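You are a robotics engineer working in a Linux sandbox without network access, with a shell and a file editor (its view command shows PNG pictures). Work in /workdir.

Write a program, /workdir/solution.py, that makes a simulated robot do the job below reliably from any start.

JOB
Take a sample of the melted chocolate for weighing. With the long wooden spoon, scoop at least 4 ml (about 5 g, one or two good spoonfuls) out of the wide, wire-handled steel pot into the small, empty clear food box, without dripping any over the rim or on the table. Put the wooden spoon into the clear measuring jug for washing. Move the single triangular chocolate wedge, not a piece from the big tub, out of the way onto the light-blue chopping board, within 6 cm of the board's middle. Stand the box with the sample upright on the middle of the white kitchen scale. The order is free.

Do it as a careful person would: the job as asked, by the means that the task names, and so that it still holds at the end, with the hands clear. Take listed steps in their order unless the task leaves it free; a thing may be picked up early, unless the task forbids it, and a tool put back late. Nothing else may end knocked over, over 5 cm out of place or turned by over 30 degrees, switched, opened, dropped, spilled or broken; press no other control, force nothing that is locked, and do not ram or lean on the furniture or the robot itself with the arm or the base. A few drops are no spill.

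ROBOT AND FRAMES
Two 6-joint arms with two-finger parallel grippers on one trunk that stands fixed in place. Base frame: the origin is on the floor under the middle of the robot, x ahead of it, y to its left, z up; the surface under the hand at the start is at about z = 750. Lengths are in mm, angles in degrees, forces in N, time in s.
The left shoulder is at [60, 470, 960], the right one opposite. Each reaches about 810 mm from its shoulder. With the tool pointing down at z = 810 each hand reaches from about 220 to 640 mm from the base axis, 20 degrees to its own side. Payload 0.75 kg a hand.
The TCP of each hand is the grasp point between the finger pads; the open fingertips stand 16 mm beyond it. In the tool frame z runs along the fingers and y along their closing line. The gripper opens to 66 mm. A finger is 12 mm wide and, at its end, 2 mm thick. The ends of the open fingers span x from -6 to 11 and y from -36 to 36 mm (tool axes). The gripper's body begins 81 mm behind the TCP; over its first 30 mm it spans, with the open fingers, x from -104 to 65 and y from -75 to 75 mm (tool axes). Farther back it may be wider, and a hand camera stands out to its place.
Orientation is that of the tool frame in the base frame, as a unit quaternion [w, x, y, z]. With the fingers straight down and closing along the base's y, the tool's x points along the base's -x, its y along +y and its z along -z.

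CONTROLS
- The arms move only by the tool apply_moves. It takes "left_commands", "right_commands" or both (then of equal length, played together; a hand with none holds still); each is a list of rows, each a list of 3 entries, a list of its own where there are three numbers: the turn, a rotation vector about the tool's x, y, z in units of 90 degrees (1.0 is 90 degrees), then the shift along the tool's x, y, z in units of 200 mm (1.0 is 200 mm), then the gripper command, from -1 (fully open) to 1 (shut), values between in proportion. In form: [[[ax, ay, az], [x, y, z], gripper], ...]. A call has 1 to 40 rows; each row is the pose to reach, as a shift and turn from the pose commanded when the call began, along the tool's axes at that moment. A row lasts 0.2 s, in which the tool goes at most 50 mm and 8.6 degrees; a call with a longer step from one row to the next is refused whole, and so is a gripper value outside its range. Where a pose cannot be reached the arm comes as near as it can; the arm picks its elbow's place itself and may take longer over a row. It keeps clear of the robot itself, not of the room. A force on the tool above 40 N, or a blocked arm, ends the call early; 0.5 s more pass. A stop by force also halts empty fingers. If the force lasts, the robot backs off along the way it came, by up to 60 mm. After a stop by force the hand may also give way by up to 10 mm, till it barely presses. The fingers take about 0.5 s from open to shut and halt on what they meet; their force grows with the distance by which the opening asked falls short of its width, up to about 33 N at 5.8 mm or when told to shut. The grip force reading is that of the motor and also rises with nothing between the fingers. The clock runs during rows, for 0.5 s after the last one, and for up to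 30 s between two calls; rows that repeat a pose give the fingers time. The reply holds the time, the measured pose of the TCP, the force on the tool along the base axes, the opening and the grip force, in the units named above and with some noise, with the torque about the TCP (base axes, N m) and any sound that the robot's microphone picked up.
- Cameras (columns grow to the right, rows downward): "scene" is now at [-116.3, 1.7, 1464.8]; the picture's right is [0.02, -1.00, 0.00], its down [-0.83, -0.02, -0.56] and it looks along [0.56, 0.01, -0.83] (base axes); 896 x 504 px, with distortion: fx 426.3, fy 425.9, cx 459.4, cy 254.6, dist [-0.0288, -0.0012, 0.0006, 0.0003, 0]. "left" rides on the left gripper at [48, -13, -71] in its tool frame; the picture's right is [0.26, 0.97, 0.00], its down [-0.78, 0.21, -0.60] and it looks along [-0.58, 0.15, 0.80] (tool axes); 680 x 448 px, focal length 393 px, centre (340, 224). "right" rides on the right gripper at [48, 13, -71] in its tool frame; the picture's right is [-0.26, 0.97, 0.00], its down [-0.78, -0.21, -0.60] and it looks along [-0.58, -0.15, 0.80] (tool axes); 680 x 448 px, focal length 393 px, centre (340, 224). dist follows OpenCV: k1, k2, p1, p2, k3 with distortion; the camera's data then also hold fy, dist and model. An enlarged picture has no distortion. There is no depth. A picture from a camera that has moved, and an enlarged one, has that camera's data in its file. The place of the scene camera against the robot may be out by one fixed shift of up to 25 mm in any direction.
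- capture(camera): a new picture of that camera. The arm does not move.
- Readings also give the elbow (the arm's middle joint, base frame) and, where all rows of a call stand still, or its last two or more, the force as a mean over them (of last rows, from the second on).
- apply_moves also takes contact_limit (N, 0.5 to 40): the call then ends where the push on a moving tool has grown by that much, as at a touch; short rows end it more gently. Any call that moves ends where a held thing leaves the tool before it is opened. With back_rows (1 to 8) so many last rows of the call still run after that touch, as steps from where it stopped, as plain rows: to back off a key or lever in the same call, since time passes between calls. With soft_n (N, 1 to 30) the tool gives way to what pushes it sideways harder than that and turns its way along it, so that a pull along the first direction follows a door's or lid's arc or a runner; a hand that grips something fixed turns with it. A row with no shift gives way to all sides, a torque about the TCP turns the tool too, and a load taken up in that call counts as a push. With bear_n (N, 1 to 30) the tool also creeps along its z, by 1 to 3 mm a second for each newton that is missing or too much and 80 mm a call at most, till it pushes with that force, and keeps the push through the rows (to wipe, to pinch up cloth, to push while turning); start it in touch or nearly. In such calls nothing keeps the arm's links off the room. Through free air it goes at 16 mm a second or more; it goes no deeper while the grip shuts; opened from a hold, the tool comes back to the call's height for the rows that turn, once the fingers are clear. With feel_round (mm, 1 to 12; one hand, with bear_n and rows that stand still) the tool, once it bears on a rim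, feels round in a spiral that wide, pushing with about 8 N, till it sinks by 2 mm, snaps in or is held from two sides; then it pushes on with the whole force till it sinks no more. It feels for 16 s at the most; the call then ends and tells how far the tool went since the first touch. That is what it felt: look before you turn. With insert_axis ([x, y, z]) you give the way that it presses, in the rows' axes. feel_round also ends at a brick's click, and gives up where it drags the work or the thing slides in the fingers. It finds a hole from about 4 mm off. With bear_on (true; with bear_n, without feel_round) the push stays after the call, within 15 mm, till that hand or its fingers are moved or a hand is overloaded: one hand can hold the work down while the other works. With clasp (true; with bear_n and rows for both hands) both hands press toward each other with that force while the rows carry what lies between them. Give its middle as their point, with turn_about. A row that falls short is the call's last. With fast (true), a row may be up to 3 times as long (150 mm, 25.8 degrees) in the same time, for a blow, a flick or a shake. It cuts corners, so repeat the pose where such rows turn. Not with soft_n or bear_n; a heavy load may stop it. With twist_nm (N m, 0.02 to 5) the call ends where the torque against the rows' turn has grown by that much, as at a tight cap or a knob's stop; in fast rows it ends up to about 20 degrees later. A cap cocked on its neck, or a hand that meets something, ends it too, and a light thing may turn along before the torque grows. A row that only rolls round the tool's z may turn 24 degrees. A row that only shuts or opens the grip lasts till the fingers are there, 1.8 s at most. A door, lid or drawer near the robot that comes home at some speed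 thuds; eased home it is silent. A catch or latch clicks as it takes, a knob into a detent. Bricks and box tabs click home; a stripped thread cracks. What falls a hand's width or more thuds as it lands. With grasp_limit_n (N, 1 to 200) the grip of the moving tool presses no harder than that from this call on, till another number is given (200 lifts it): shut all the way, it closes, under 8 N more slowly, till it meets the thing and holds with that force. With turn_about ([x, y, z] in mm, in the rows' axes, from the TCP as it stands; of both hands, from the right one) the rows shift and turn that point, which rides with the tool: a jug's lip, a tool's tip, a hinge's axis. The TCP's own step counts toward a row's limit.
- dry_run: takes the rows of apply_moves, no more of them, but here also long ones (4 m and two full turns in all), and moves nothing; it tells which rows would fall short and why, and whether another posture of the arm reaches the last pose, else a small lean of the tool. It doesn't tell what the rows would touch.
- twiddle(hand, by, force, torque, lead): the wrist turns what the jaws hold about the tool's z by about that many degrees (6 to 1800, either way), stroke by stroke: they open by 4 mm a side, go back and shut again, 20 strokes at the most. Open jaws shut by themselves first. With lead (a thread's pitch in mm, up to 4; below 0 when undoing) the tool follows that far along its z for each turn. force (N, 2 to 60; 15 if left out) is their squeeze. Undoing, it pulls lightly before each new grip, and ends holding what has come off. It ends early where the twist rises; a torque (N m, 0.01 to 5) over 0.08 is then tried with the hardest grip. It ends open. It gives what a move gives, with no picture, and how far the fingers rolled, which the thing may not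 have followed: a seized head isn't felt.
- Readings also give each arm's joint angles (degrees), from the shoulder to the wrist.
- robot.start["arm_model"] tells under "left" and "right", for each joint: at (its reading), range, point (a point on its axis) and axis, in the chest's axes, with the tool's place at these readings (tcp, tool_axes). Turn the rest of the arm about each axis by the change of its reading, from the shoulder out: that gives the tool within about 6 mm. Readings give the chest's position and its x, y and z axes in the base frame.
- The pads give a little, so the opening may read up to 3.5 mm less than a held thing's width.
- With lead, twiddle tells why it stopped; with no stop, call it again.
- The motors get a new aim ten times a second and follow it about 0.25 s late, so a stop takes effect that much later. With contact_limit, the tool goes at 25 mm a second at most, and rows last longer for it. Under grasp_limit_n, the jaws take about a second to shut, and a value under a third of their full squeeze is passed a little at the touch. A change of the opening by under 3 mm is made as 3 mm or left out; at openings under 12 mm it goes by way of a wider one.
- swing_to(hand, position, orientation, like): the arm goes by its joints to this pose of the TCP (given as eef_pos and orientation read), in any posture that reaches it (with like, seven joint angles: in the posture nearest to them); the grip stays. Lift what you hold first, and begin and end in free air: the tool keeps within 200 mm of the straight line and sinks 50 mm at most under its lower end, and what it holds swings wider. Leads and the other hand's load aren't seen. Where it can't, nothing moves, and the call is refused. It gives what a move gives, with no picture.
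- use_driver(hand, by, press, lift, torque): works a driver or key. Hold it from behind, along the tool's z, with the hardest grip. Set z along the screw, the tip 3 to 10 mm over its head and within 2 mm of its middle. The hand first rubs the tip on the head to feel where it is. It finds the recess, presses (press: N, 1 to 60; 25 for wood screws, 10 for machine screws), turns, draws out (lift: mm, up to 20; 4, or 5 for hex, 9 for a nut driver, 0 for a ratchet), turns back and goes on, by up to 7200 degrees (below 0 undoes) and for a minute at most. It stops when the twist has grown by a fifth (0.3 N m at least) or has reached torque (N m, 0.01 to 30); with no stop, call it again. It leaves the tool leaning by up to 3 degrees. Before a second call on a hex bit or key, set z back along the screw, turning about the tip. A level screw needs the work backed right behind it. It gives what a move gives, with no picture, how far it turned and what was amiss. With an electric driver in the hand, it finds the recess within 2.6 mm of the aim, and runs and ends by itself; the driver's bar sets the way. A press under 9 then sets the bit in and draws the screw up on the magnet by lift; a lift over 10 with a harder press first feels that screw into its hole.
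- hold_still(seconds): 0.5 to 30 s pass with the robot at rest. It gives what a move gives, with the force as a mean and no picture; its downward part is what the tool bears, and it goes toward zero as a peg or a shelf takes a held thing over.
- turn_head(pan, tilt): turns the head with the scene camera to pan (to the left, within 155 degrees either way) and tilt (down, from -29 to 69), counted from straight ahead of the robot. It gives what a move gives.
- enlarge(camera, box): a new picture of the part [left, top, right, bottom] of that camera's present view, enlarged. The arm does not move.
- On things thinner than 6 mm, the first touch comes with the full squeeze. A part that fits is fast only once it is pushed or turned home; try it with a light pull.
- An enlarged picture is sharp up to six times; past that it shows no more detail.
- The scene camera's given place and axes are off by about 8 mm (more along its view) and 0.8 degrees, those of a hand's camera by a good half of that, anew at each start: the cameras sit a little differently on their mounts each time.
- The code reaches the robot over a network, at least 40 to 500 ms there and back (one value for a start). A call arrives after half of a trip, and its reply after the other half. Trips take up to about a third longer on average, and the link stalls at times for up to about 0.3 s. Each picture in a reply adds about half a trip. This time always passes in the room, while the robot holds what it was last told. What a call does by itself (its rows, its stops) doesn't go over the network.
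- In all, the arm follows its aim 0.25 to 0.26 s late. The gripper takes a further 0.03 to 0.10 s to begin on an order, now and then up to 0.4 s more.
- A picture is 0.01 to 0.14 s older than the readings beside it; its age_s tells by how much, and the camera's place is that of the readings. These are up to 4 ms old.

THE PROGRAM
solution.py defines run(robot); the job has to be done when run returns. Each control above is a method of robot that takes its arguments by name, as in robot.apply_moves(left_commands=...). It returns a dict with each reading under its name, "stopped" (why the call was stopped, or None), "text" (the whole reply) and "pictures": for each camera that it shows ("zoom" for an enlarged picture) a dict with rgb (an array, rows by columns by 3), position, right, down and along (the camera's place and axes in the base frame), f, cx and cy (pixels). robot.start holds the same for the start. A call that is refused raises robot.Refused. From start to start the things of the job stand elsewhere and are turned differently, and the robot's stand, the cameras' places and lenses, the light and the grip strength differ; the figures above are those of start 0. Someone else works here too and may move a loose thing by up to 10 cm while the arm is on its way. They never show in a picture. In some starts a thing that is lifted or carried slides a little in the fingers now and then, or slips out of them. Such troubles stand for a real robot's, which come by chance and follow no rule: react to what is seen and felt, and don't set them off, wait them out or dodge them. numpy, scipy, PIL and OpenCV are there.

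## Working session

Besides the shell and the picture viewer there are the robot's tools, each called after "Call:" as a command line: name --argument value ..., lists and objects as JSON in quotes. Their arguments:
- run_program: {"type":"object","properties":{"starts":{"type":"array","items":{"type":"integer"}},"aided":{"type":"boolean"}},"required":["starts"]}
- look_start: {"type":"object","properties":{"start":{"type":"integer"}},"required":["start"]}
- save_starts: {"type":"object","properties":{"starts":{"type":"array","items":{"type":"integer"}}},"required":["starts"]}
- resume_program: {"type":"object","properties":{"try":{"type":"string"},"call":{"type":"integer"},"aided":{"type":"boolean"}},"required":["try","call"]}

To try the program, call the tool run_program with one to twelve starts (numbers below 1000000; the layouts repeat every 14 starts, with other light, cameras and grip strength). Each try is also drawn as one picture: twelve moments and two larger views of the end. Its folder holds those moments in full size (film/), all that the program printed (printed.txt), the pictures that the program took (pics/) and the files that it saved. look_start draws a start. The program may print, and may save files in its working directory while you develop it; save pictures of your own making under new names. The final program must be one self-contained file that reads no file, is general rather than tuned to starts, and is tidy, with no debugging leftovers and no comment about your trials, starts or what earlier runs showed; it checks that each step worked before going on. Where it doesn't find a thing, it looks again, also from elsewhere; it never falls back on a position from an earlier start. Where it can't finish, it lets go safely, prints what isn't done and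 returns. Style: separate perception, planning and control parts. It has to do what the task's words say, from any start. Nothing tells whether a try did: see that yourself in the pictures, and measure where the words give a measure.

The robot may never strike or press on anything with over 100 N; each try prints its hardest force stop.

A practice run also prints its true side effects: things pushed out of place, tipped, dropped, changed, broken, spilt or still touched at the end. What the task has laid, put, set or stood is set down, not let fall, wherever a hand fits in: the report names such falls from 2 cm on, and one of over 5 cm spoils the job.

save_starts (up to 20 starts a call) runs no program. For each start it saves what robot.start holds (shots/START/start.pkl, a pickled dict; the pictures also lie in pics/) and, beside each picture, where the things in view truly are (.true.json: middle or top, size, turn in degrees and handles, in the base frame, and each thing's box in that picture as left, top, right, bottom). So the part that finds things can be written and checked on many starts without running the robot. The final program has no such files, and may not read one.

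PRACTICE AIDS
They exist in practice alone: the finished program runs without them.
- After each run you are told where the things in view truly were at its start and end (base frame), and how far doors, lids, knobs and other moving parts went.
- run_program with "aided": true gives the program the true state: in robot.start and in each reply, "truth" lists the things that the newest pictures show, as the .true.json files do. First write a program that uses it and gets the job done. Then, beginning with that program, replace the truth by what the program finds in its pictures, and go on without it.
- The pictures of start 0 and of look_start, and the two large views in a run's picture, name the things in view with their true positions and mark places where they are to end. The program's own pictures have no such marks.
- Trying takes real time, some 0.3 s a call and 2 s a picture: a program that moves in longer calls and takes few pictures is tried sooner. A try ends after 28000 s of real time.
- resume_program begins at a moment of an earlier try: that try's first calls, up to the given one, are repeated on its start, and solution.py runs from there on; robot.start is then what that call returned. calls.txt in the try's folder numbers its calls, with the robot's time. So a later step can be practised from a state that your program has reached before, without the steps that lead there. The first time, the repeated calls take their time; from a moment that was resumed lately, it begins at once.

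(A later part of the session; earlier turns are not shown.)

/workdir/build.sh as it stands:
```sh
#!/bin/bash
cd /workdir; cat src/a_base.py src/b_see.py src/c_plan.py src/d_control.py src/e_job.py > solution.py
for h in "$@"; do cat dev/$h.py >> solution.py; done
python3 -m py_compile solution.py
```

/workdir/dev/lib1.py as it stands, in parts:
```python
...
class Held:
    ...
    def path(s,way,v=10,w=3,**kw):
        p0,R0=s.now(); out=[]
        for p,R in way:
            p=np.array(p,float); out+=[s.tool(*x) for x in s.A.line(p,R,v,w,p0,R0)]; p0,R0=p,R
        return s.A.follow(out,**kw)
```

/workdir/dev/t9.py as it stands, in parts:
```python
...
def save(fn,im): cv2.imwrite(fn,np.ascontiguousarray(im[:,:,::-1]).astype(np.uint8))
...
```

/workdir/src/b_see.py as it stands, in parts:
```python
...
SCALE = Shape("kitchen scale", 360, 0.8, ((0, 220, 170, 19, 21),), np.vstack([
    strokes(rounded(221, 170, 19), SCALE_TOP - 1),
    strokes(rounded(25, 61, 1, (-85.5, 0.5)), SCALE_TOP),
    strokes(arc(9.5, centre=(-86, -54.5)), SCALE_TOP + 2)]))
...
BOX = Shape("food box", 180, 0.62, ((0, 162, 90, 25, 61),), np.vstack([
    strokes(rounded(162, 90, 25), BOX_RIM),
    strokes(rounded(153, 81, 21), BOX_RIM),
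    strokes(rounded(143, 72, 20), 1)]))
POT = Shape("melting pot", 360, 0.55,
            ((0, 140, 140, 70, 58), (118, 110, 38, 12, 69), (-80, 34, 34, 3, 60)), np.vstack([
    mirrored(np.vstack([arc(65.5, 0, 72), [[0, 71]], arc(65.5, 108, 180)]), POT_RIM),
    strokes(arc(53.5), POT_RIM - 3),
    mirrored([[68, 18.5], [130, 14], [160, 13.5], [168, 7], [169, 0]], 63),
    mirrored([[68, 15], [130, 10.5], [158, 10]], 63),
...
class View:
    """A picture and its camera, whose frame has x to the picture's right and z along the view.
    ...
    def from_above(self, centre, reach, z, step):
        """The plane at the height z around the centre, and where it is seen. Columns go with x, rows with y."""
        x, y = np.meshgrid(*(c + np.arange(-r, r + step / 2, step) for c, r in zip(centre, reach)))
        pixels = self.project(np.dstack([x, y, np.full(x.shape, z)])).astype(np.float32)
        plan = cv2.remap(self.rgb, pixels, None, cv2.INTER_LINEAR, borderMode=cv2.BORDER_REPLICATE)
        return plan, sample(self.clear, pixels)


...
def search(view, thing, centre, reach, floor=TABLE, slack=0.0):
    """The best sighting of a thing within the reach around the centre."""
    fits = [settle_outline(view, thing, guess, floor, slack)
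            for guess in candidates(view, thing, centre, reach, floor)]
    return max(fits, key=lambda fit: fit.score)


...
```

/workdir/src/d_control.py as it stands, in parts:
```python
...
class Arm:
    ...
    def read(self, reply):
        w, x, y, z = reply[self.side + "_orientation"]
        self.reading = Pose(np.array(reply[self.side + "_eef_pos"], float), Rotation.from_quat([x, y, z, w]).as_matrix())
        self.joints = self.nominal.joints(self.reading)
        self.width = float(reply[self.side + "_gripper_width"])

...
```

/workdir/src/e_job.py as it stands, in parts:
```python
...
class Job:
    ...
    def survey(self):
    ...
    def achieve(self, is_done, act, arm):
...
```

View /workdir/runs/019_start15/film.png

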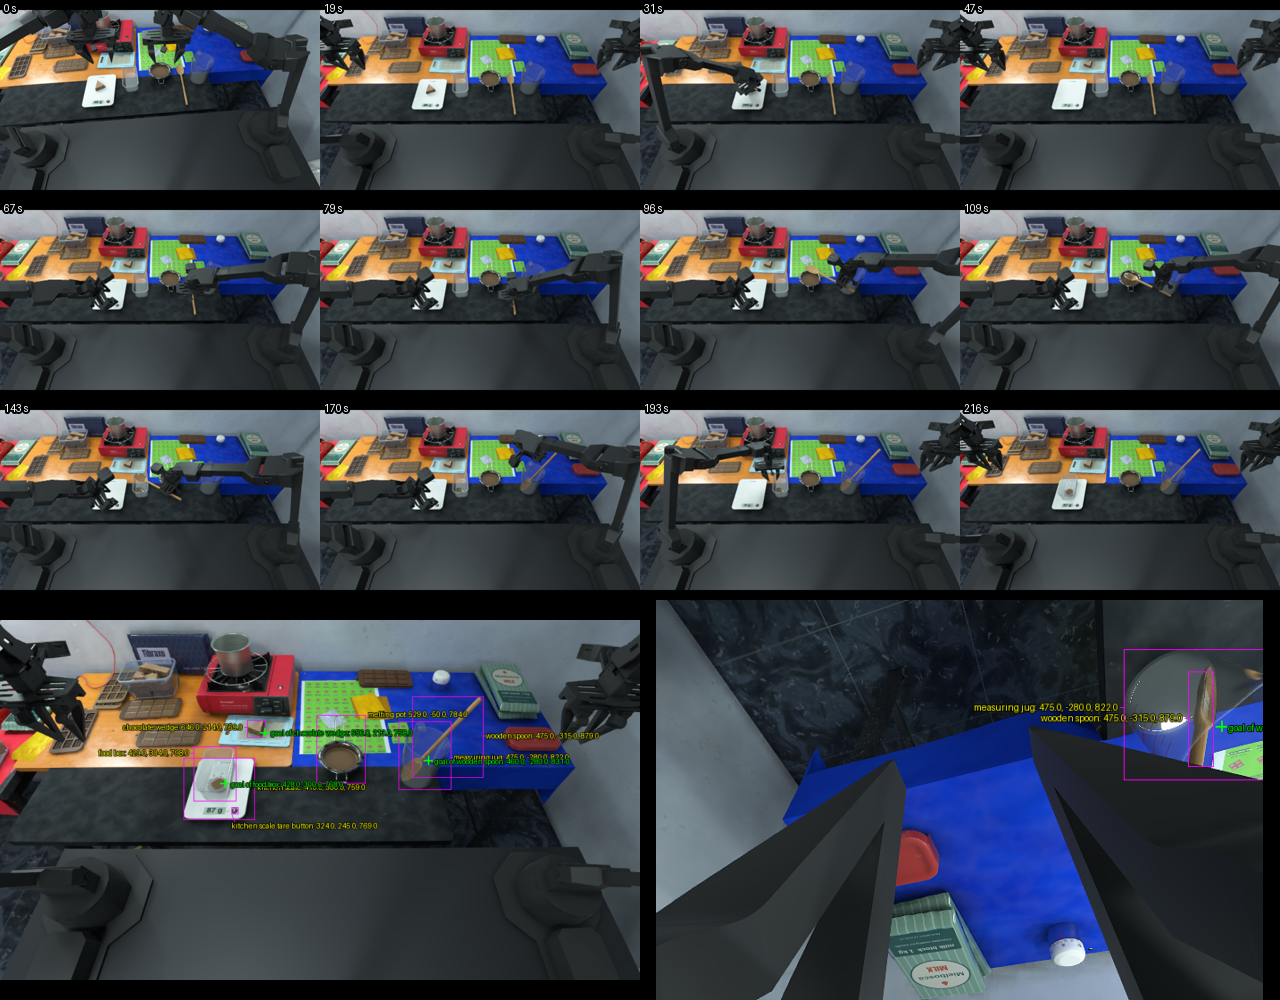

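```bash
cd /workdir; cat runs/019_start15/log.txt | cut -c1-200 | sed -n 25,85p; python3 - <<'E'
import json,glob
for f in sorted(glob.glob('runs/019_start15/pics/*_zoom.png')): print(f.split('/')[-1], end=' ')
E
```

```text
45 76.9 apply_moves right rows 6 {'bear_n': 3} p [361.2, -178.5, 771.2] F [-1.1, 0.4, 5.4] w 24.1 0.0  | 
46 78.7 apply_moves right rows 6 {'bear_n': 3} p [361.6, -178.1, 770.9] F [-3.6, -1.9, 9.9] w 23.4 0.1  | 
47 79.5 apply_moves right rows 1 {} p [361.6, -178.4, 771.0] F [1.7, 5.3, 1.9] w 24.1 0.0  | 
48 80.3 apply_moves right rows 1 {} p [361.5, -178.6, 771.1] F [0.4, 3.2, -2.3] w 24.5 1.3  | 
49 81.2 apply_moves right rows 1 {} p [360.5, -180.1, 771.0] F [2.5, 3.4, -3.9] w 24.1 0.4  | 
50 82.0 apply_moves right rows 1 {} p [359.9, -180.6, 771.2] F [3.4, 6.3, -5.5] w 24.1 0.2  | 
51 82.8 apply_moves right rows 1 {} p [359.5, -181.4, 771.1] F [3.6, 5.1, -5.0] w 24.1 0.0  | 
52 83.5 apply_moves right rows 1 {} p [359.1, -182.4, 771.3] F [4.4, 6.8, -7.2] w 24.1 0.0  | 
53 84.3 apply_moves right rows 1 {} p [359.2, -183.1, 771.3] F [1.9, 5.0, -7.8] w 24.1 0.0  | 
54 85.2 apply_moves right rows 1 {} p [358.8, -184.0, 771.3] F [5.6, 7.2, -9.7] w 24.1 0.1  | 
55 86.0 apply_moves right rows 1 {} p [358.4, -184.4, 772.7] F [4.9, 5.9, -9.5] w 24.1 0.0  | 
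56 87.6 apply_moves right rows 4 {} p [358.4, -184.9, 774.1] F [2.4, 2.7, -2.4] w 10.4 32.7  | 
57 90.8 apply_moves right rows 13 {} p [357.9, -186.2, 929.2] F [-0.4, -1.1, -10.9] w 10.4 32.9  | 
58 91.6 swing_to right rows 0 {} p [358.4, -186.1, 930.1] F [-1.3, -1.5, 1.8] w 10.4 33.5  | 
59 96.0 apply_moves right rows 19 {} p [382.9, -198.1, 891.9] F [-11.7, -10.2, 0.7] w 10.4 32.9  | 
62 101.1 apply_moves right rows 14 {} p [411.5, -165.3, 959.8] F [-19.3, -20.3, -6.4] w 10.8 33.3  | 
65 105.2 apply_moves right rows 12 {} p [415.2, -160.0, 899.1] F [4.8, 4.5, 5.2] w 11.2 33.0  | 
66 109.1 apply_moves right rows 16 {} p [387.5, -191.3, 844.8] F [12.1, 13.7, -4.9] w 10.8 33.9  | 
69 111.0 apply_moves right rows 2 {} p [389.6, -192.5, 850.4] F [-2.8, -0.9, -10.9] w 10.8 33.2  | 
70 115.6 apply_moves right rows 20 {} p [390.8, -191.6, 852.5] F [0.4, 0.8, -8.8] w 10.8 32.8  | 
71 116.9 apply_moves right rows 3 {} p [386.7, -194.5, 849.1] F [14.0, 10.9, -4.2] w 10.8 32.8  | 
74 121.3 apply_moves right rows 15 {} p [357.0, -34.1, 868.0] F [-9.4, -17.7, -0.7] w 10.8 32.9  | 
77 129.3 apply_moves right rows 30 {} p [344.1, -5.7, 922.6] F [1.5, 5.0, 3.5] w 10.8 33.1  | 
78 130.1 apply_moves right rows 1 {} p [344.2, -5.0, 924.7] F [-0.5, -6.2, 3.3] w 10.8 33.2  | 
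79 135.7 apply_moves right rows 25 {} p [343.4, -4.8, 924.0] F [-0.6, -5.2, 2.4] w 10.8 32.9  | 
82 143.2 apply_moves right rows 29 {} p [355.7, -32.4, 857.5] F [11.0, 19.7, -3.6] w 10.8 32.9  | 
86 151.8 apply_moves right rows 30 {} p [455.2, -319.9, 950.3] F [-16.3, -3.3, -4.5] w 10.8 33.2  | 
87 155.0 apply_moves right rows 13 {} p [512.3, -441.3, 947.1] F [-20.2, 2.7, -4.5] w 10.8 33.0  | 
90 161.3 apply_moves right rows 24 {} p [484.2, -342.1, 1134.3] F [-17.2, -13.3, -10.3] w 10.8 33.2  | 
93 166.7 apply_moves right rows 20 {} p [481.9, -323.1, 971.0] F [4.1, 2.6, 5.7] w 10.8 33.0  | 
94 168.3 apply_moves right rows 4 {} p [481.6, -322.9, 969.8] F [0.6, -0.9, 5.2] w 35.6 0.1  | 
95 170.1 apply_moves right rows 6 {} p [463.3, -280.3, 1006.8] F [-13.6, -15.9, -3.9] w 35.6 0.0  | 
96 171.5 apply_moves right rows 4 {} p [464.3, -279.3, 1067.6] F [-2.0, -1.5, -9.3] w 35.6 0.1  | 
97 177.8 apply_moves right rows 28 {} p [298.6, -485.6, 1075.3] F [13.1, 0.6, 8.3] w 35.6 0.0  | 
98 182.4 apply_moves left rows 20 {} p [300.5, 479.8, 1078.7] F [1.4, -1.9, -10.4] w 65.9 0.1  | 
101 188.1 apply_moves left rows 20 {} p [444.5, 158.8, 885.5] F [-17.1, 14.3, -1.1] w 65.9 0.0  | 
104 190.4 apply_moves left rows 5 {} p [457.9, 162.3, 840.5] F [-15.9, 11.7, 2.2] w 65.9 0.0  | 
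106 192.6 apply_moves left rows 4 {} p [458.9, 161.7, 840.4] F [-12.8, 10.8, 2.1] w 40.0 0.0  | 
107 193.8 apply_moves left rows 3 {} p [459.4, 162.4, 825.2] F [4.1, -2.7, 5.3] w 40.0 0.1  | 
108 194.6 apply_moves left rows 1 {} p [456.4, 164.4, 821.0] F [-6.9, 3.7, 2.9] w 40.0 0.0  | 
109 195.4 apply_moves left rows 1 {} p [457.4, 163.6, 821.5] F [-9.5, 6.0, 0.0] w 40.0 0.0  | 
110 197.0 apply_moves left rows 5 {} p [459.4, 163.7, 792.6] F [4.1, -3.3, 4.8] w 40.0 0.0  | 
111 198.6 apply_moves left rows 4 {} p [459.0, 162.8, 792.9] F [-1.3, 1.8, 9.1] w 5.8 33.2  | 
112 200.2 apply_moves left rows 5 {} p [455.4, 165.3, 823.8] F [-2.2, 1.0, -10.2] w 2.5 33.2  | 
113 201.2 apply_moves left rows 2 {} p [457.6, 163.5, 829.1] F [-2.1, 1.4, -11.1] w 2.5 33.0  | 
114 203.7 apply_moves left rows 9 {} p [428.9, 336.2, 835.5] F [16.3, -7.6, -5.9] w 2.5 33.2  | 
116 204.8 apply_moves left rows 2 {} p [429.8, 336.3, 826.6] F [3.0, -2.8, 6.1] w 2.5 33.2  | 
117 205.7 apply_moves left rows 1 {} p [429.6, 338.1, 823.7] F [-0.7, -0.6, 4.2] w 2.5 32.8  | 
118 207.2 apply_moves left rows 4 {} p [432.4, 338.0, 817.4] F [1.2, 0.1, 17.4] w 3.2 33.0  | 
119 209.8 apply_moves left rows 4 {} p [432.6, 337.8, 817.6] F [0.2, 0.1, 0.5] w 40.3 0.1  | 
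120 211.6 apply_moves left rows 6 {} p [431.2, 339.4, 884.6] F [-1.7, -0.7, -10.2] w 40.3 0.2  | 
121 214.8 apply_moves left rows 13 {} p [298.7, 482.4, 1079.7] F [13.4, -1.4, 6.2] w 40.3 0.0  | 
006_zoom.png 007_zoom.png 008_zoom.png 009_zoom.png 012_zoom.png 024_zoom.png 033_zoom.png 034_zoom.png 035_zoom.png 039_zoom.png 040_zoom.png 043_zoom.png 048_zoom.png 075_zoom.png 076_zoom.png 078_zoom.png 080_zoom.png 084_zoom.png 085_zoom.png 090_zoom.png 091_zoom.png 093_zoom.png 094_zoom.png 099_zoom.png 100_zoom.png 103_zoom.png 104_zoom.png 105_zoom.png 109_zoom.png 110_zoom.png 113_zoom.png 114_zoom.png 123_zoom.png 124_zoom.png 126_zoom.png 141_zoom.png 149_zoom.png 150_zoom.png 151_zoom.png 
```

View /workdir/runs/019_start15/pics/151_zoom.png

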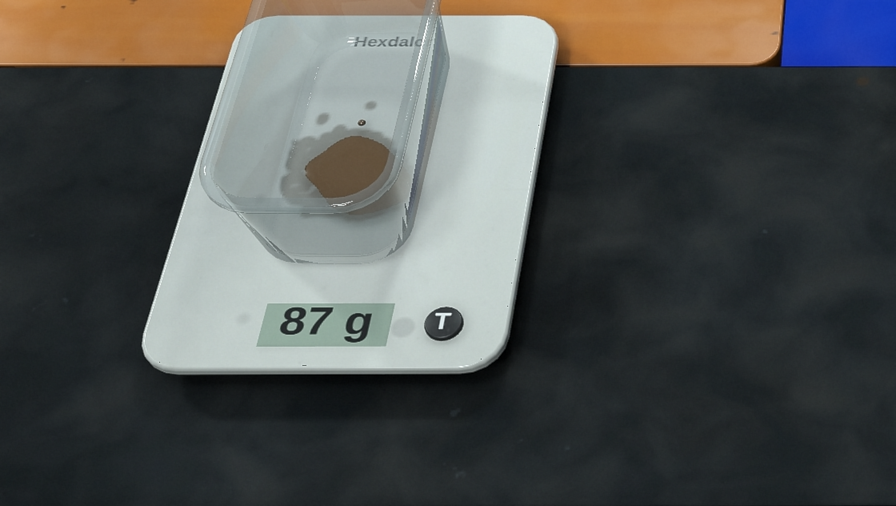

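```bash
cd /workdir; cat > dev/nosample.py <<'E'
def _run(robot):
    job = Job(robot); job.survey()
    job.achieve(job.wedge_is_placed, job.move_wedge, job.left)
    job.achieve(job.box_is_placed, job.weigh_box, job.left)
E
./build.sh hook nosample
```

```text
(no output)
```

Call:
run_program --starts '[15,26]' --aided true

```text
start 15: the program ran to its end; ended at 81 s after 50 calls; force stops 0; side effects: none; picture: runs/020_start15/film.png
truly, at the start (base frame, mm): wooden spoon middle [420.0, -180.0, 758.0], turned 0.0 degrees; melting pot middle [529.0, -50.0, 784.0], turned 90.0 degrees; food box middle [461.0, 125.0, 780.0], turned -174.0 degrees; measuring jug middle [475.0, -280.0, 822.0], turned 0.0 degrees; chocolate wedge middle [431.0, 293.0, 779.0], turned -90.0 degrees; chopping board top [657.0, 213.0, 758.0], turned -93.0 degrees; kitchen scale pan top [428.0, 300.0, 768.0], turned -90.0 degrees; kitchen scale tare button middle [324.0, 245.0, 769.0], slid to -0.0 (shut 0.0, open 2.0); kitchen scale middle [410.0, 300.0, 759.0], turned -90.0 degrees
truly, at the end (base frame, mm): wooden spoon middle [420.0, -180.0, 758.0], turned 0.0 degrees; melting pot middle [529.0, -50.0, 784.0], turned 90.0 degrees; food box middle [430.0, 302.0, 798.0], turned -180.0 degrees; measuring jug middle [475.0, -280.0, 822.0], turned 0.0 degrees; chocolate wedge middle [646.0, 214.0, 769.0], turned -136.0 degrees; chopping board top [656.0, 214.0, 758.0], turned -93.0 degrees; kitchen scale pan top [428.0, 300.0, 768.0], turned -90.0 degrees; kitchen scale middle [410.0, 300.0, 759.0], turned -90.0 degrees; kitchen scale tare button middle [324.0, 245.0, 769.0], slid to -0.0 (shut 0.0, open 2.0)
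truly, parts that move: kitchen scale tare button slides from 0 (shut) to 2 (open) mm: -0 at the start, -0 to -0 on the way, -0 at the end; gas knob turns from 0 (shut) to 170 (open) degrees: 0 at the start, 0 to 0 on the way, 0 at the end; cartridge lever slides from 0 (shut) to 34 (open) mm: 34 at the start, 34 to 34 on the way, 34 at the end; cartridge cover turns from 0 (shut) to 100 (open) degrees: -0 at the start, -0 to -0 on the way, -0 at the end

start 26: the program ran to its end; ended at 85 s after 48 calls; force stops 0; side effects: none; picture: runs/020_start26/film.png
truly, at the start (base frame, mm): wooden spoon middle [275.0, -132.0, 758.0], turned -95.0 degrees; melting pot middle [479.0, -50.0, 784.0], turned 90.0 degrees; food box middle [365.0, 130.0, 780.0], turned 17.0 degrees; measuring jug middle [420.0, -241.0, 822.0], turned -89.0 degrees; chocolate wedge middle [381.0, 293.0, 779.0], turned -90.0 degrees; chopping board top [607.0, 213.0, 758.0], turned -93.0 degrees; kitchen scale pan top [378.0, 300.0, 768.0], turned -90.0 degrees; kitchen scale tare button middle [274.0, 245.0, 769.0], slid to -0.0 (shut 0.0, open 2.0); kitchen scale middle [360.0, 300.0, 759.0], turned -90.0 degrees; chopping board middle [608.0, 225.0, 754.0], turned -93.0 degrees
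truly, at the end (base frame, mm): wooden spoon middle [275.0, -132.0, 758.0], turned -95.0 degrees; melting pot middle [479.0, -50.0, 784.0], turned 90.0 degrees; food box middle [379.0, 294.0, 798.0], turned 1.0 degrees; measuring jug middle [420.0, -241.0, 822.0], turned -89.0 degrees; chocolate wedge middle [606.0, 229.0, 769.0], turned 16.0 degrees; chopping board top [607.0, 213.0, 758.0], turned -93.0 degrees; kitchen scale pan top [378.0, 300.0, 768.0], turned -90.0 degrees; kitchen scale middle [360.0, 300.0, 759.0], turned -90.0 degrees; kitchen scale tare button middle [274.0, 245.0, 769.0], slid to -0.0 (shut 0.0, open 2.0); filled mould middle [589.0, 525.0, 753.0], turned 2.0 degrees
truly, parts that move: kitchen scale tare button slides from 0 (shut) to 2 (open) mm: -0 at the start, -0 to -0 on the way, -0 at the end; gas knob turns from 0 (shut) to 170 (open) degrees: 0 at the start, 0 to 0 on the way, 0 at the end; cartridge lever slides from 0 (shut) to 34 (open) mm: 34 at the start, 34 to 34 on the way, 34 at the end; cartridge cover turns from 0 (shut) to 100 (open) degrees: -0 at the start, -0 to -0 on the way, -0 at the end
```

```bash
cd /workdir; cat dev/mont.py; for r in runs/020_start15 runs/020_start26; do cat $r/printed.txt; cut -c1-200 $r/say.txt; done; a=$(ls runs/020_start15/pics/*_zoom.png | tail -1); b=$(ls runs/020_start26/pics/*_zoom.png | tail -1); python3 dev/mont.py /tmp/m.png 2 600 $a $b runs/020_start15/pics/009_zoom.png runs/020_start26/pics/009_zoom.png
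```

```text
import sys
from PIL import Image
# usage: mont.py out cols cellw files...
out=sys.argv[1]; cols=int(sys.argv[2]); w=int(sys.argv[3]); fs=sys.argv[4:]
ims=[Image.open(f).convert('RGB') for f in fs]
ims=[i.resize((w,int(i.height*w/i.width))) if i.width>=i.height else i.resize((int(i.width*w/i.height),w)) for i in ims]
from PIL import ImageDraw
rows=[ims[i:i+cols] for i in range(0,len(ims),cols)]
H=sum(max(i.height for i in r) for r in rows); W=max(sum(i.width for i in r) for r in rows)
m=Image.new('RGB',(W,H)); y=0;k=0
d=ImageDraw.Draw(m)
for r in rows:
    x=0
    for i in r:
        m.paste(i,(x,y)); d.text((x+3,y+3),fs[k].split('/')[-1],fill=(255,255,0)); x+=i.width;k+=1
    y+=max(i.height for i in r)
m.save(out)
[8 10s] find chocolate wedge [443.5 311.2 768. ] 1 ([431.0, 293.0, 779.0], -90.0, 0)
[11 24s] align left chocolate wedge 1.14 tool-read [ 8.8 14.1 -0.2] [-0.3  0.6  0.9] state [-0.8 -0.1 -0.   0.9  0.  -0.6  7.9 10.2  0.3]
[14 27s] align left chocolate wedge 1.11 tool-read [10.2 15.3  0.5] [-0.4  0.7  1.1] state [-0.9 -0.2 -0.1  1.2  0.2 -0.8  9.4 11.1  0.4]
[17 32s] took chocolate wedge w 51.1 q [ 40.   28.2 112.8 -42.6  45.3 118.7] tool in thing [-12.1  -1.6  20.6] z [0.32, 0.34, -0.88] ([434.0, 291.0, 779.0], -91.0, 0)
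[25 44s] set down [663.  233.7 758. ]
[27 49s] find chocolate wedge [666.9 235.8 758. ] -46 ([646.0, 214.0, 769.0], -136.0, 0)
[28 49s] find kitchen scale [425.2 311.4 750. ] 1 ([410.0, 300.0, 759.0], -90.0, 0)
[29 49s] find food box [478.1 136.8 750. ] 6 ([461.0, 125.0, 780.0], -174.0, 0)
[32 55s] align left food box 0.87 tool-read [15.3 14.4  3.2] [-1.2  0.6  0.6] state [-1.2 -0.2 -0.1  1.4  0.  -1.  11.6 10.5  1. ]
[34 58s] align left food box 0.82 tool-read [16.2 15.3  3. ] [-1.2  0.7  0.8] state [-1.2 -0.2 -0.1  1.5  0.1 -1.  12.2 10.8  0.9]
[38 64s] took food box w 5.8 q [38.2 41.6 78.9 -1.4 59.5 44.2] tool in thing [-0.  42.  45.9] z [0.0, 0.0, -1.0] ([461.0, 127.0, 781.0], -174.0, 1)
[46 77s] set down [443.2 311.6 768. ]
[48 80s] find kitchen scale [425.2 311.3 750. ] 1 ([410.0, 300.0, 759.0], -90.0, 0)
[49 80s] find food box [445.7 313.7 768. ] 1 ([430.0, 302.0, 798.0], -180.0, 0)
[50 80s] end 146s real
[8 10s] find chocolate wedge [377.4 305.5 768. ] 0 ([381.0, 293.0, 779.0], -90.0, 0)
[11 24s] align left chocolate wedge 0.94 tool-read [-1.2  6.8  2. ] [ 3.8  0.6 -1.6] state [ 0.5 -0.   0.  -3.4  1.9  0.6  2.  -3.6  0.4]
[13 26s] align left chocolate wedge 0.95 tool-read [-1.5  6.6  2.6] [ 3.5  0.8 -2.5] state [ 0.6 -0.1 -0.  -3.6  2.2  0.4  2.8 -4.1  0.5]
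[16 32s] took chocolate wedge w 47.5 q [22.5 35.7 97.5 13.4 71.6 14.2] tool in thing [-1.3 -7.4 20.4] z [-0.47, 0.03, -0.88] ([382.0, 298.0, 779.0], -89.0, 0)
[23 46s] set down [596.2 225.8 758. ]
[25 52s] find chocolate wedge [599.8 231.1 758. ] 107 ([606.0, 229.0, 769.0], 16.0, 0)
[26 52s] find kitchen scale [359.  305.3 750. ] 0 ([360.0, 300.0, 759.0], -90.0, 0)
[27 52s] find food box [364.9 135.9 750. ] 18 ([365.0, 130.0, 780.0], 17.0, 0)
[30 59s] align left food box 1.01 tool-read [2.8 7.8 0.3] [ 4.  -1.1 -1.5] state [ 0.6 -0.   0.  -3.6  2.5  0.4  3.3 -3.1  0.3]
[32 62s] align left food box 0.87 tool-read [ 3.5  7.7 -0.1] [ 4.  -0.8 -1.7] state [ 0.5 -0.   0.  -3.7  2.5  0.5  4.2 -3.5  0.2]
[36 69s] took food box w 5.7 q [49.5 38.6 84.3  3.4 54.6 67. ] tool in thing [ -0.  -42.   44.2] z [0.0, 0.0, -1.0] ([364.0, 131.0, 780.0], 18.0, 0)
[44 80s] set down [377.  305.4 768. ]
[46 84s] find kitchen scale [359.  305.4 750. ] 0 ([360.0, 300.0, 759.0], -90.0, 0)
[47 84s] find food box [378.6 300.3 768. ] 2 ([379.0, 294.0, 798.0], 1.0, 0)
[48 84s] end 150s real
```

View /tmp/m.png

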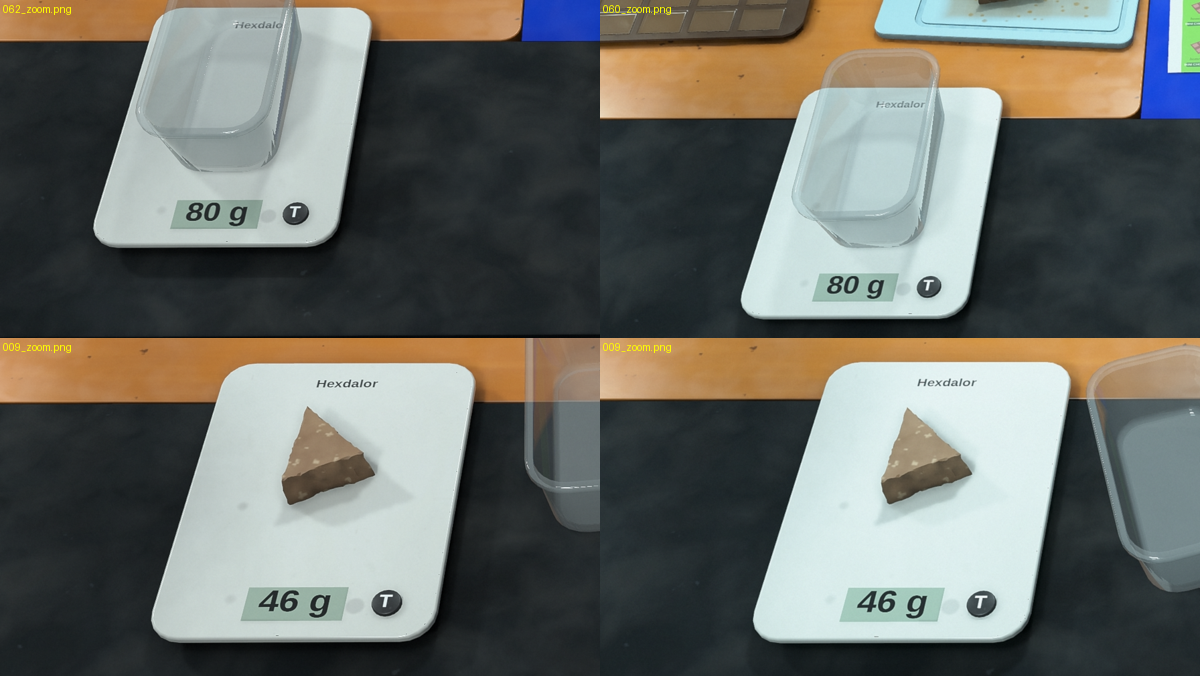

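```bash
cd /workdir/runs/019_start15/pics; python3 ../../../dev/mont.py /tmp/m.png 4 400 084_zoom.png 085_zoom.png 090_zoom.png 091_zoom.png 093_zoom.png 094_zoom.png 099_zoom.png 100_zoom.png 103_zoom.png 104_zoom.png 105_zoom.png 124_zoom.png
```

```text
(no output)
```

View /tmp/m.png

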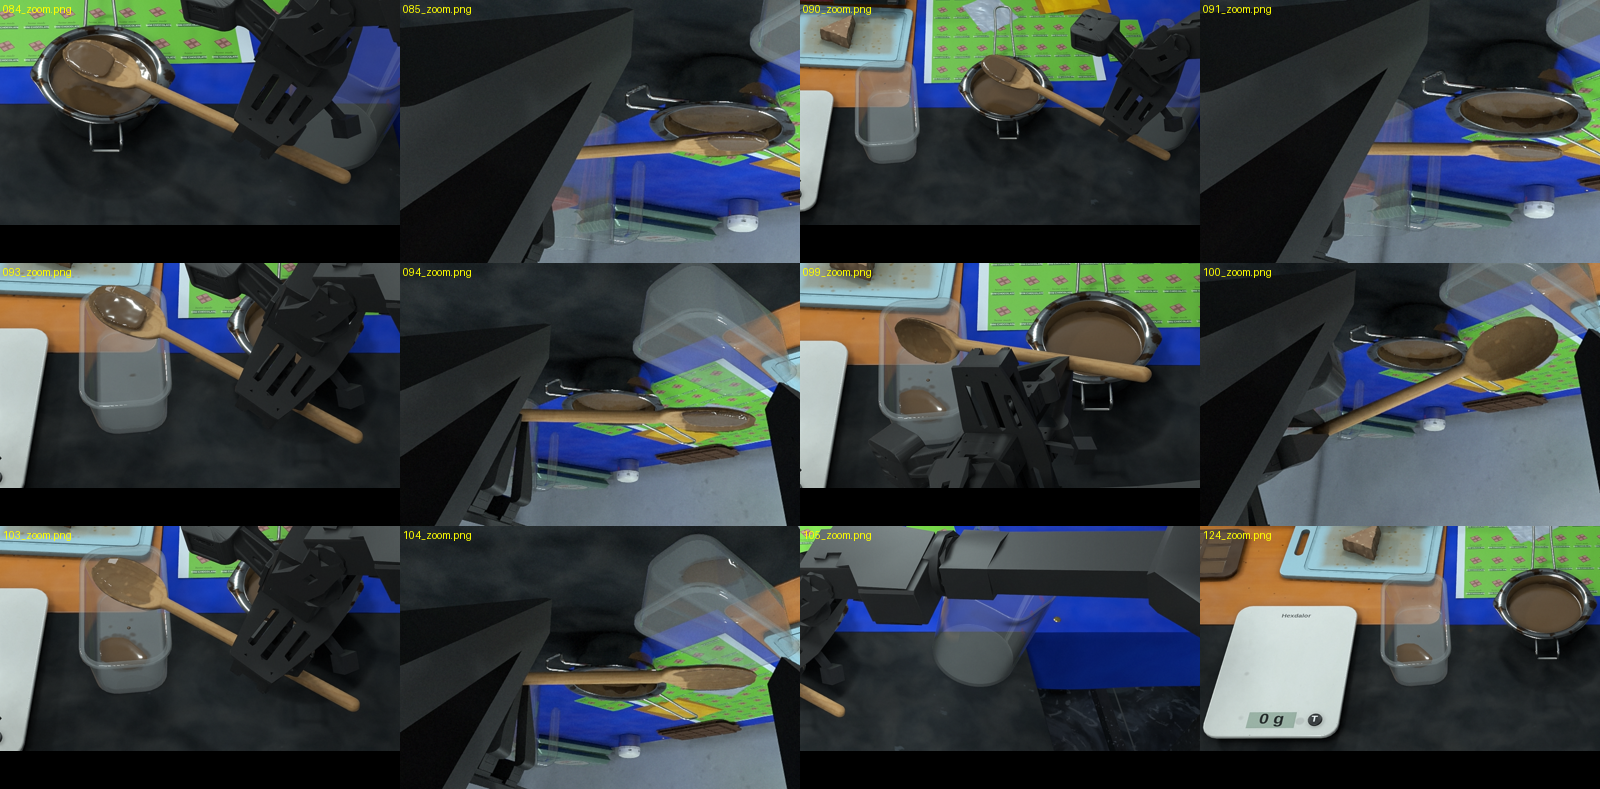

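```bash
cd /workdir; cat dev/replay.py | head -40; cat > /tmp/t.py <<'E'
import sys, json, numpy as np, cv2
sys.path.insert(0,'/workdir')
exec(open('/workdir/src/a_base.py').read()+open('/workdir/src/b_see.py').read())
from PIL import Image
def load(f):
    d=json.load(open(f.replace('.png','.json'))); d['rgb']=np.array(Image.open(f).convert('RGB')); return d
R='/workdir/runs/019_start15/pics/'
out=[]
for n in ('008','105'):
    v=View(load(R+n+'_zoom.png')); p,_=v.from_above((520,-380),(120,120),750,0.6); out.append(p[::-1,::-1].transpose(1,0,2)[::1])
for n in ('035','124'):
    v=View(load(R+n+'_zoom.png')); p,_=v.from_above((478,137),(100,100),752,0.5); out.append(p[::-1,::-1].transpose(1,0,2))
Image.fromarray(np.hstack([o[:400,:400] for o in out]).astype(np.uint8)).save('/tmp/m.png')
E
python3 /tmp/t.py; python3 - <<'E'
import json,glob
for s in range(14):
    for f in glob.glob(f'/workdir/shots/{s}/pics/*scene.true.json'):
        t=json.load(open(f)); t=t if isinstance(t,list) else t.get('things',t)
        print(s,[(x['name'][-3:],x.get('centre') or x.get('middle'),x.get('yaw')) for x in t if x['name'] in('food box','measuring jug','wooden spoon','melting pot')])
E
```

```text
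"""usage: replay.py rundir [hooks]; runs the built solution against the recorded replies"""
import sys,pickle,glob,os,numpy as np
from PIL import Image
class Diverged(BaseException): pass
class Replay:
    class Refused(Exception): pass
    def __init__(s,d):
        s.start,s.calls=pickle.load(open(d+'/calls.pkl','rb')); s.files=[f for f in sorted(glob.glob(d+'/pics/*.png')) if not os.path.basename(f).startswith('000')]
        s.k=0; fi=0
        for k,kw,r in s.calls:
            for c,p in r['pictures'].items(): p['file']=s.files[fi]; fi+=1
    def __getattr__(s,name):
        def g(**kw):
            # pictures keep the sequence in step; extra or missing moves are skipped over
            pic=name in('capture','enlarge')
            while s.k<len(s.calls) and pic and s.calls[s.k][0] not in('capture','enlarge'): s.k+=1
            if s.k>=len(s.calls): raise Diverged('end')
            k,kw0,r=s.calls[s.k]
            if pic:
                if k!=name or kw0['camera']!=kw['camera']: raise Diverged(f'{s.k} {k} {kw0} vs {name} {kw}')
                s.k+=1; return dict(r,pictures={c:dict(p,rgb=np.array(Image.open(p['file']).convert('RGB'))) for c,p in r['pictures'].items()})
            if k in('capture','enlarge'): return next(r for k,_,r in s.calls[s.k::-1] if 'left_eef_pos' in r)
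            s.k+=1; return r
        return g
if __name__=='__main__':
    d=os.path.abspath(sys.argv[1]); src=open('/workdir/solution.py').read()+''.join(open(f'/workdir/dev/{h}.py').read() for h in sys.argv[2:])
    os.makedirs('/tmp/rp',exist_ok=True); os.chdir('/tmp/rp'); os.system('rm -f *'); g={'__name__':'x'}
    import types; m=types.ModuleType('x'); sys.modules['x']=m; exec(compile(src,'solution.py','exec'),m.__dict__)
    try: m.run(Replay(d))
    except Diverged as e: print('diverged',e)
    print(open('say.txt').read())
0 [('oon', [370.0, -230.0, 758.0], 0.0), ('pot', [399.0, -84.0, 784.0], -91.0), ('box', [350.0, 72.0, 780.0], 175.0), ('jug', [366.0, -355.0, 822.0], 0.0)]
1 [('oon', [420.0, -180.0, 758.0], 0.0), ('pot', [529.0, -50.0, 784.0], 90.0), ('box', [461.0, 125.0, 780.0], -174.0), ('jug', [475.0, -280.0, 822.0], 0.0)]
2 [('oon', [370.0, -180.0, 758.0], 0.0), ('pot', [479.0, -50.0, 784.0], 90.0), ('box', [306.0, 94.0, 780.0], 2.0), ('jug', [425.0, -280.0, 822.0], 0.0)]
3 [('oon', [370.0, -230.0, 758.0], 0.0), ('pot', [432.0, -100.0, 784.0], -86.0), ('box', [335.0, 86.0, 780.0], -173.0), ('jug', [455.0, -349.0, 822.0], 0.0)]
4 [('oon', [370.0, -180.0, 758.0], 0.0), ('pot', [479.0, -50.0, 784.0], 90.0), ('box', [330.0, 105.0, 780.0], 165.0), ('jug', [425.0, -280.0, 822.0], 0.0)]
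5 [('oon', [431.0, -148.0, 758.0], 0.0), ('pot', [435.0, -27.0, 784.0], -96.0), ('box', [380.0, 120.0, 780.0], 0.0), ('jug', [416.0, -288.0, 822.0], -177.0)]
6 [('oon', [258.0, -163.0, 758.0], -98.0), ('pot', [479.0, -50.0, 784.0], 90.0), ('box', [390.0, 107.0, 780.0], 176.0), ('jug', [425.0, -280.0, 822.0], 0.0)]
7 [('oon', [292.0, -181.0, 758.0], -88.0), ('pot', [479.0, -50.0, 784.0], 90.0), ('box', [384.0, 112.0, 780.0], 165.0), ('jug', [425.0, -280.0, 822.0], 0.0)]
8 [('oon', [420.0, -180.0, 758.0], 0.0), ('pot', [529.0, -50.0, 784.0], 90.0), ('box', [397.0, 98.0, 780.0], 3.0), ('jug', [415.0, -290.0, 822.0], 172.0)]
9 [('oon', [420.0, -180.0, 758.0], 0.0), ('pot', [469.0, -63.0, 784.0], -90.0), ('box', [335.0, 82.0, 780.0], 2.0), ('jug', [475.0, -280.0, 822.0], 0.0)]
10 [('oon', [370.0, -180.0, 758.0], 0.0), ('pot', [473.0, -38.0, 785.0], -102.0), ('box', [324.0, 119.0, 780.0], 175.0), ('jug', [457.0, -293.0, 822.0], -5.0)]
11 [('oon', [370.0, -180.0, 758.0], 0.0), ('pot', [386.0, -25.0, 784.0], -85.0), ('box', [361.0, 132.0, 780.0], -14.0), ('jug', [349.0, -295.0, 822.0], 9.0)]
12 [('oon', [275.0, -132.0, 758.0], -95.0), ('pot', [479.0, -50.0, 784.0], 90.0), ('box', [365.0, 130.0, 780.0], 17.0), ('jug', [420.0, -241.0, 822.0], -89.0)]
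13 [('oon', [403.0, -165.0, 758.0], 1.0), ('pot', [529.0, -50.0, 784.0], 90.0), ('box', [352.0, 137.0, 780.0], -167.0), ('jug', [475.0, -280.0, 822.0], 0.0)]
```

View /tmp/m.png

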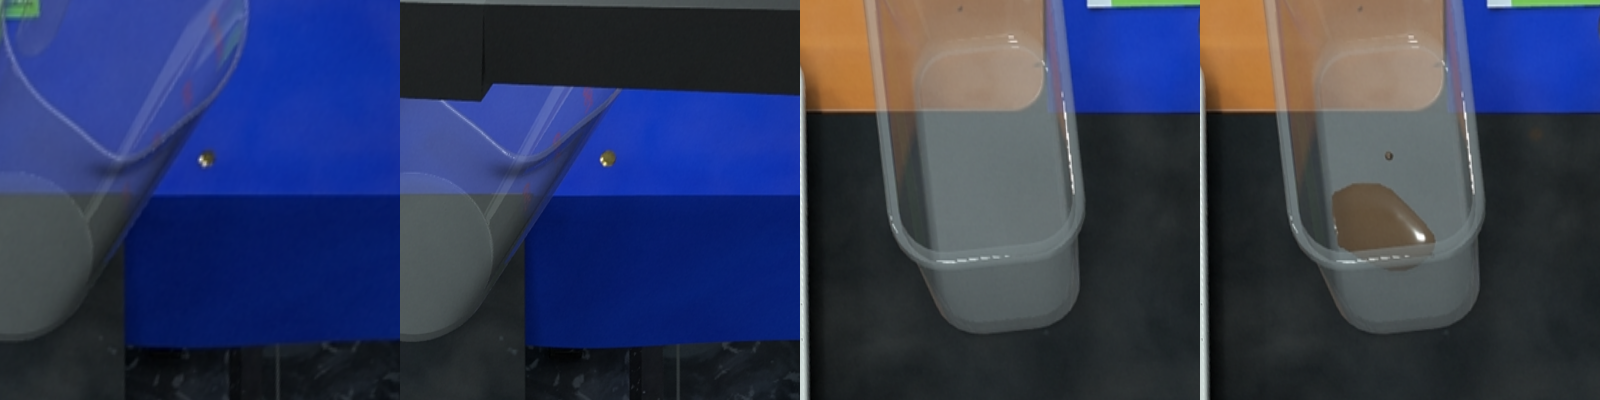

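```bash
cd /workdir; cat > dev/lib2.py <<'E'
import sys, json, glob, os, pickle, numpy as np, cv2
from PIL import Image
import types
m=types.ModuleType('sol'); sys.modules['sol']=m
exec(compile(''.join(open(f'/workdir/src/{n}.py').read() for n in ('a_base','b_see','c_plan','d_control')),'sol','exec'),m.__dict__)
globals().update({k:v for k,v in m.__dict__.items() if not k.startswith('__')})
np.set_printoptions(precision=2, suppress=True, linewidth=200)
def load(f):
    d=json.load(open(f.replace('.png','.json'))); d['rgb']=np.array(Image.open(f).convert('RGB')); return d
E
cat > /tmp/t.py <<'E'
exec(open('/workdir/dev/lib2.py').read())
tiles=[]
for r in sorted(glob.glob('/workdir/runs/0[01][0-9]_*'))[3:]+sorted(glob.glob('/workdir/runs/02*')):
    fs=[f for f in sorted(glob.glob(r+'/pics/*_zoom.png'))]
    if len(fs)<3: continue
    vs=[View(load(f)) for f in fs[:3]]
    best={}
    for th,c,re in ((BOX,(400,110),(120,70)),(POT,(460,-60),(90,70)),(SCALE,(385,275),(60,60))):
        best[th]=max(((search(v,th,c,re),v) for v in vs),key=lambda x:x[0].score)
    s,v=best[POT]; p,_=v.from_above(s.pose.at[:2]+[8,0],(18,22),794,1); pc=np.median(p.reshape(-1,3),0)
    s2,v=best[SCALE]; p,_=v.from_above(s2.pose.at[:2]+[20,0],(60,60),768,2); wc=np.median(p.reshape(-1,3),0)
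    s3,v=best[BOX]; p,_=v.from_above(s3.pose.at[:2],(75,45),752,1); 
    print(r[-11:], round(s.score,2), 'pot',pc,'white',wc,'floor',np.median(p[30:60,60:90].reshape(-1,3),0),'near',np.median(p[30:60,15:35].reshape(-1,3),0),'far',np.median(p[30:60,125:140].reshape(-1,3),0))
    tiles.append(p[::-1,::-1].transpose(1,0,2))
n=len(tiles); tiles+= [tiles[0]*0]*(-n%14)
Image.fromarray(np.vstack([np.hstack(tiles[i:i+14]) for i in range(0,len(tiles),14)]).astype(np.uint8)).save('/tmp/m.png')
v=View(load('/workdir/runs/019_start15/pics/124_zoom.png')); p,_=v.from_above((462,147),(8,8),752,1); print('puddle',np.median(p.reshape(-1,3),0))
E
python3 /tmp/t.py
```

```text
/006_start0 0.88 pot [103.11  83.04  58.12] white [229.69 236.84 223.97] floor [120.77 129.85 125.03] near [100.05 107.75 104.27] far [119.06 127.18 121.65]
/008_start0 0.9 pot [103.17  83.1   58.01] white [90.69 96.75 93.34] floor [115.83 124.65 120.  ] near [115.73 124.56 120.  ] far [114.5  122.31 117.05]
/009_start0 0.75 pot [108.42  89.29  64.81] white [172.56 132.31  73.09] floor [116.   124.83 120.28] near [115.88 125.   120.44] far [114.34 122.18 116.81]
/010_start0 0.6 pot [103.61  83.85  59.41] white [206.38 214.53 201.  ] floor [115.78 123.7  115.8 ] near [93.09 99.84 95.78] far [116.57 109.97  77.95]
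/011_start0 0.72 pot [101.58  81.73  56.91] white [73.84 79.69 78.5 ] floor [115.77 124.57 119.86] near [115.   123.73 118.55] far [114.39 122.21 116.71]
/011_start2 0.68 pot [81.05 68.08 47.62] white [157.   109.83  59.6 ] floor [ 89.57 101.06  98.22] near [ 90.06 101.    98.09] far [ 90.25 101.59  98.59]
/011_start3 0.8 pot [118.95 103.81  83.09] white [145.62 166.   174.  ] floor [143.06 164.22 172.01] near [143.06 164.19 172.11] far [142.5  162.04 168.76]
/011_start9 0.7 pot [92.7  77.44 59.  ] white [30.5  35.47 36.75] floor [ 99.45 109.64 112.  ] near [ 99.75 109.81 112.  ] far [100.2  110.38 112.9 ]
012_start14 0.92 pot [88.77 75.02 58.44] white [195.81 212.97 217.57] floor [ 99.64 112.59 119.56] near [79.23 90.11 96.16] far [ 98.32 110.06 116.12]
012_start15 0.82 pot [116.38  96.91  73.56] white [200.33 212.17 209.03] floor [103.31 113.37 115.06] near [87.03 95.97 97.35] far [160.67 140.78 123.8 ]
012_start16 0.83 pot [120.93  95.15  73.62] white [232.84 234.88 235.74] floor [133.88 140.61 147.02] near [131.35 138.08 144.  ] far [135.08 141.5  147.97]
012_start17 0.87 pot [123.91  86.23  59.06] white [248.97 223.17 203.  ] floor [136.01 125.78 117.78] near [114.39 105.72  97.67] far [136.65 125.89 117.18]
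012_start18 0.82 pot [104.19  81.59  58.8 ] white [218.91 222.6  215.34] floor [115.8  120.69 120.16] near [114.17 119.37 118.59] far [117.   121.93 120.44]
012_start19 0.75 pot [104.94  86.63  63.64] white [189.64 196.53 183.22] floor [100.85 107.66 102.19] near [82.8  88.83 84.44] far [ 97.14 103.81  98.94]
012_start20 0.83 pot [112.82  89.66  63.23] white [211.29 216.04 210.12] floor [107.01 114.54 111.69] near [84.41 90.6  88.94] far [104.8  112.   109.64]
012_start21 0.74 pot [84.37 70.38 50.72] white [179.85 192.39 183.16] floor [ 94.67 104.74 102.01] near [77.26 86.19 84.06] far [ 91.96 101.88  99.33]
012_start22 0.79 pot [107.07  89.7   66.89] white [186.17 197.6  189.73] floor [ 95.31 104.81 103.6 ] near [76.14 84.4  83.32] far [ 92.27 102.03 100.19]
012_start23 0.78 pot [140.31 117.52  87.53] white [251.37 254.45 253.12] floor [153.42 166.   163.58] near [131.87 144.38 142.  ] far [153.97 166.54 164.24]
012_start24 0.88 pot [105.86  90.06  70.99] white [184.28 195.2  190.96] floor [111.74 122.89 124.  ] near [ 91.89 101.41 102.68] far [112.06 122.84 123.64]
012_start25 0.87 pot [98.   80.28 57.89] white [205.79 216.5  207.62] floor [107.64 117.03 115.63] near [86.26 94.61 92.89] far [106.69 115.78 114.46]
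013_start14 0.91 pot [88.63 75.   58.34] white [195.8 213.  217.6] floor [ 99.72 112.72 119.59] near [78.62 89.27 95.  ] far [ 98.43 110.34 116.44]
014_start14 0.91 pot [88.63 75.   58.34] white [195.8 213.  217.6] floor [ 99.72 112.72 119.59] near [78.62 89.27 95.  ] far [ 98.43 110.34 116.44]
014_start16 0.81 pot [109.61  86.04  66.25] white [232.06 234.19 235.  ] floor [121.63 127.63 134.03] near [119.07 124.91 130.9 ] far [122.03 128.04 134.44]
015_start16 0.81 pot [109.61  86.04  66.25] white [232.13 234.24 235.  ] floor [121.63 127.63 134.03] near [119.07 124.91 130.9 ] far [122.03 128.04 134.44]
016_start16 0.81 pot [109.61  86.04  66.25] white [232.06 234.19 235.  ] floor [121.63 127.63 134.03] near [119.07 124.91 130.9 ] far [122.03 128.04 134.44]
017_start16 0.81 pot [109.61  86.04  66.25] white [232.06 234.19 235.  ] floor [121.63 127.63 134.03] near [119.07 124.91 130.9 ] far [122.03 128.04 134.44]
018_start15 0.82 pot [114.16  95.    72.06] white [199.98 211.72 208.68] floor [124.57 136.86 139.  ] near [105.26 116.07 117.58] far [190.54 166.93 148.64]
018_start16 0.81 pot [109.61  86.04  66.25] white [232.06 234.19 235.  ] floor [121.63 127.63 134.03] near [119.07 124.91 130.9 ] far [122.03 128.04 134.44]
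019_start15 0.82 pot [114.22  95.02  72.1 ] white [200.   211.75 208.64] floor [124.69 137.   139.02] near [105.38 116.13 117.73] far [190.62 166.91 148.55]
020_start15 0.81 pot [114.19  95.01  72.15] white [199.97 211.74 208.66] floor [124.63 136.94 139.  ] near [105.25 116.04 117.5 ] far [190.61 166.69 148.03]
020_start26 0.82 pot [108.    93.53  69.23] white [217.67 235.75 235.03] floor [119.8  138.21 141.63] near [ 92.4  108.31 111.  ] far [119.58 137.99 140.98]
puddle [95.95 80.   61.21]
```

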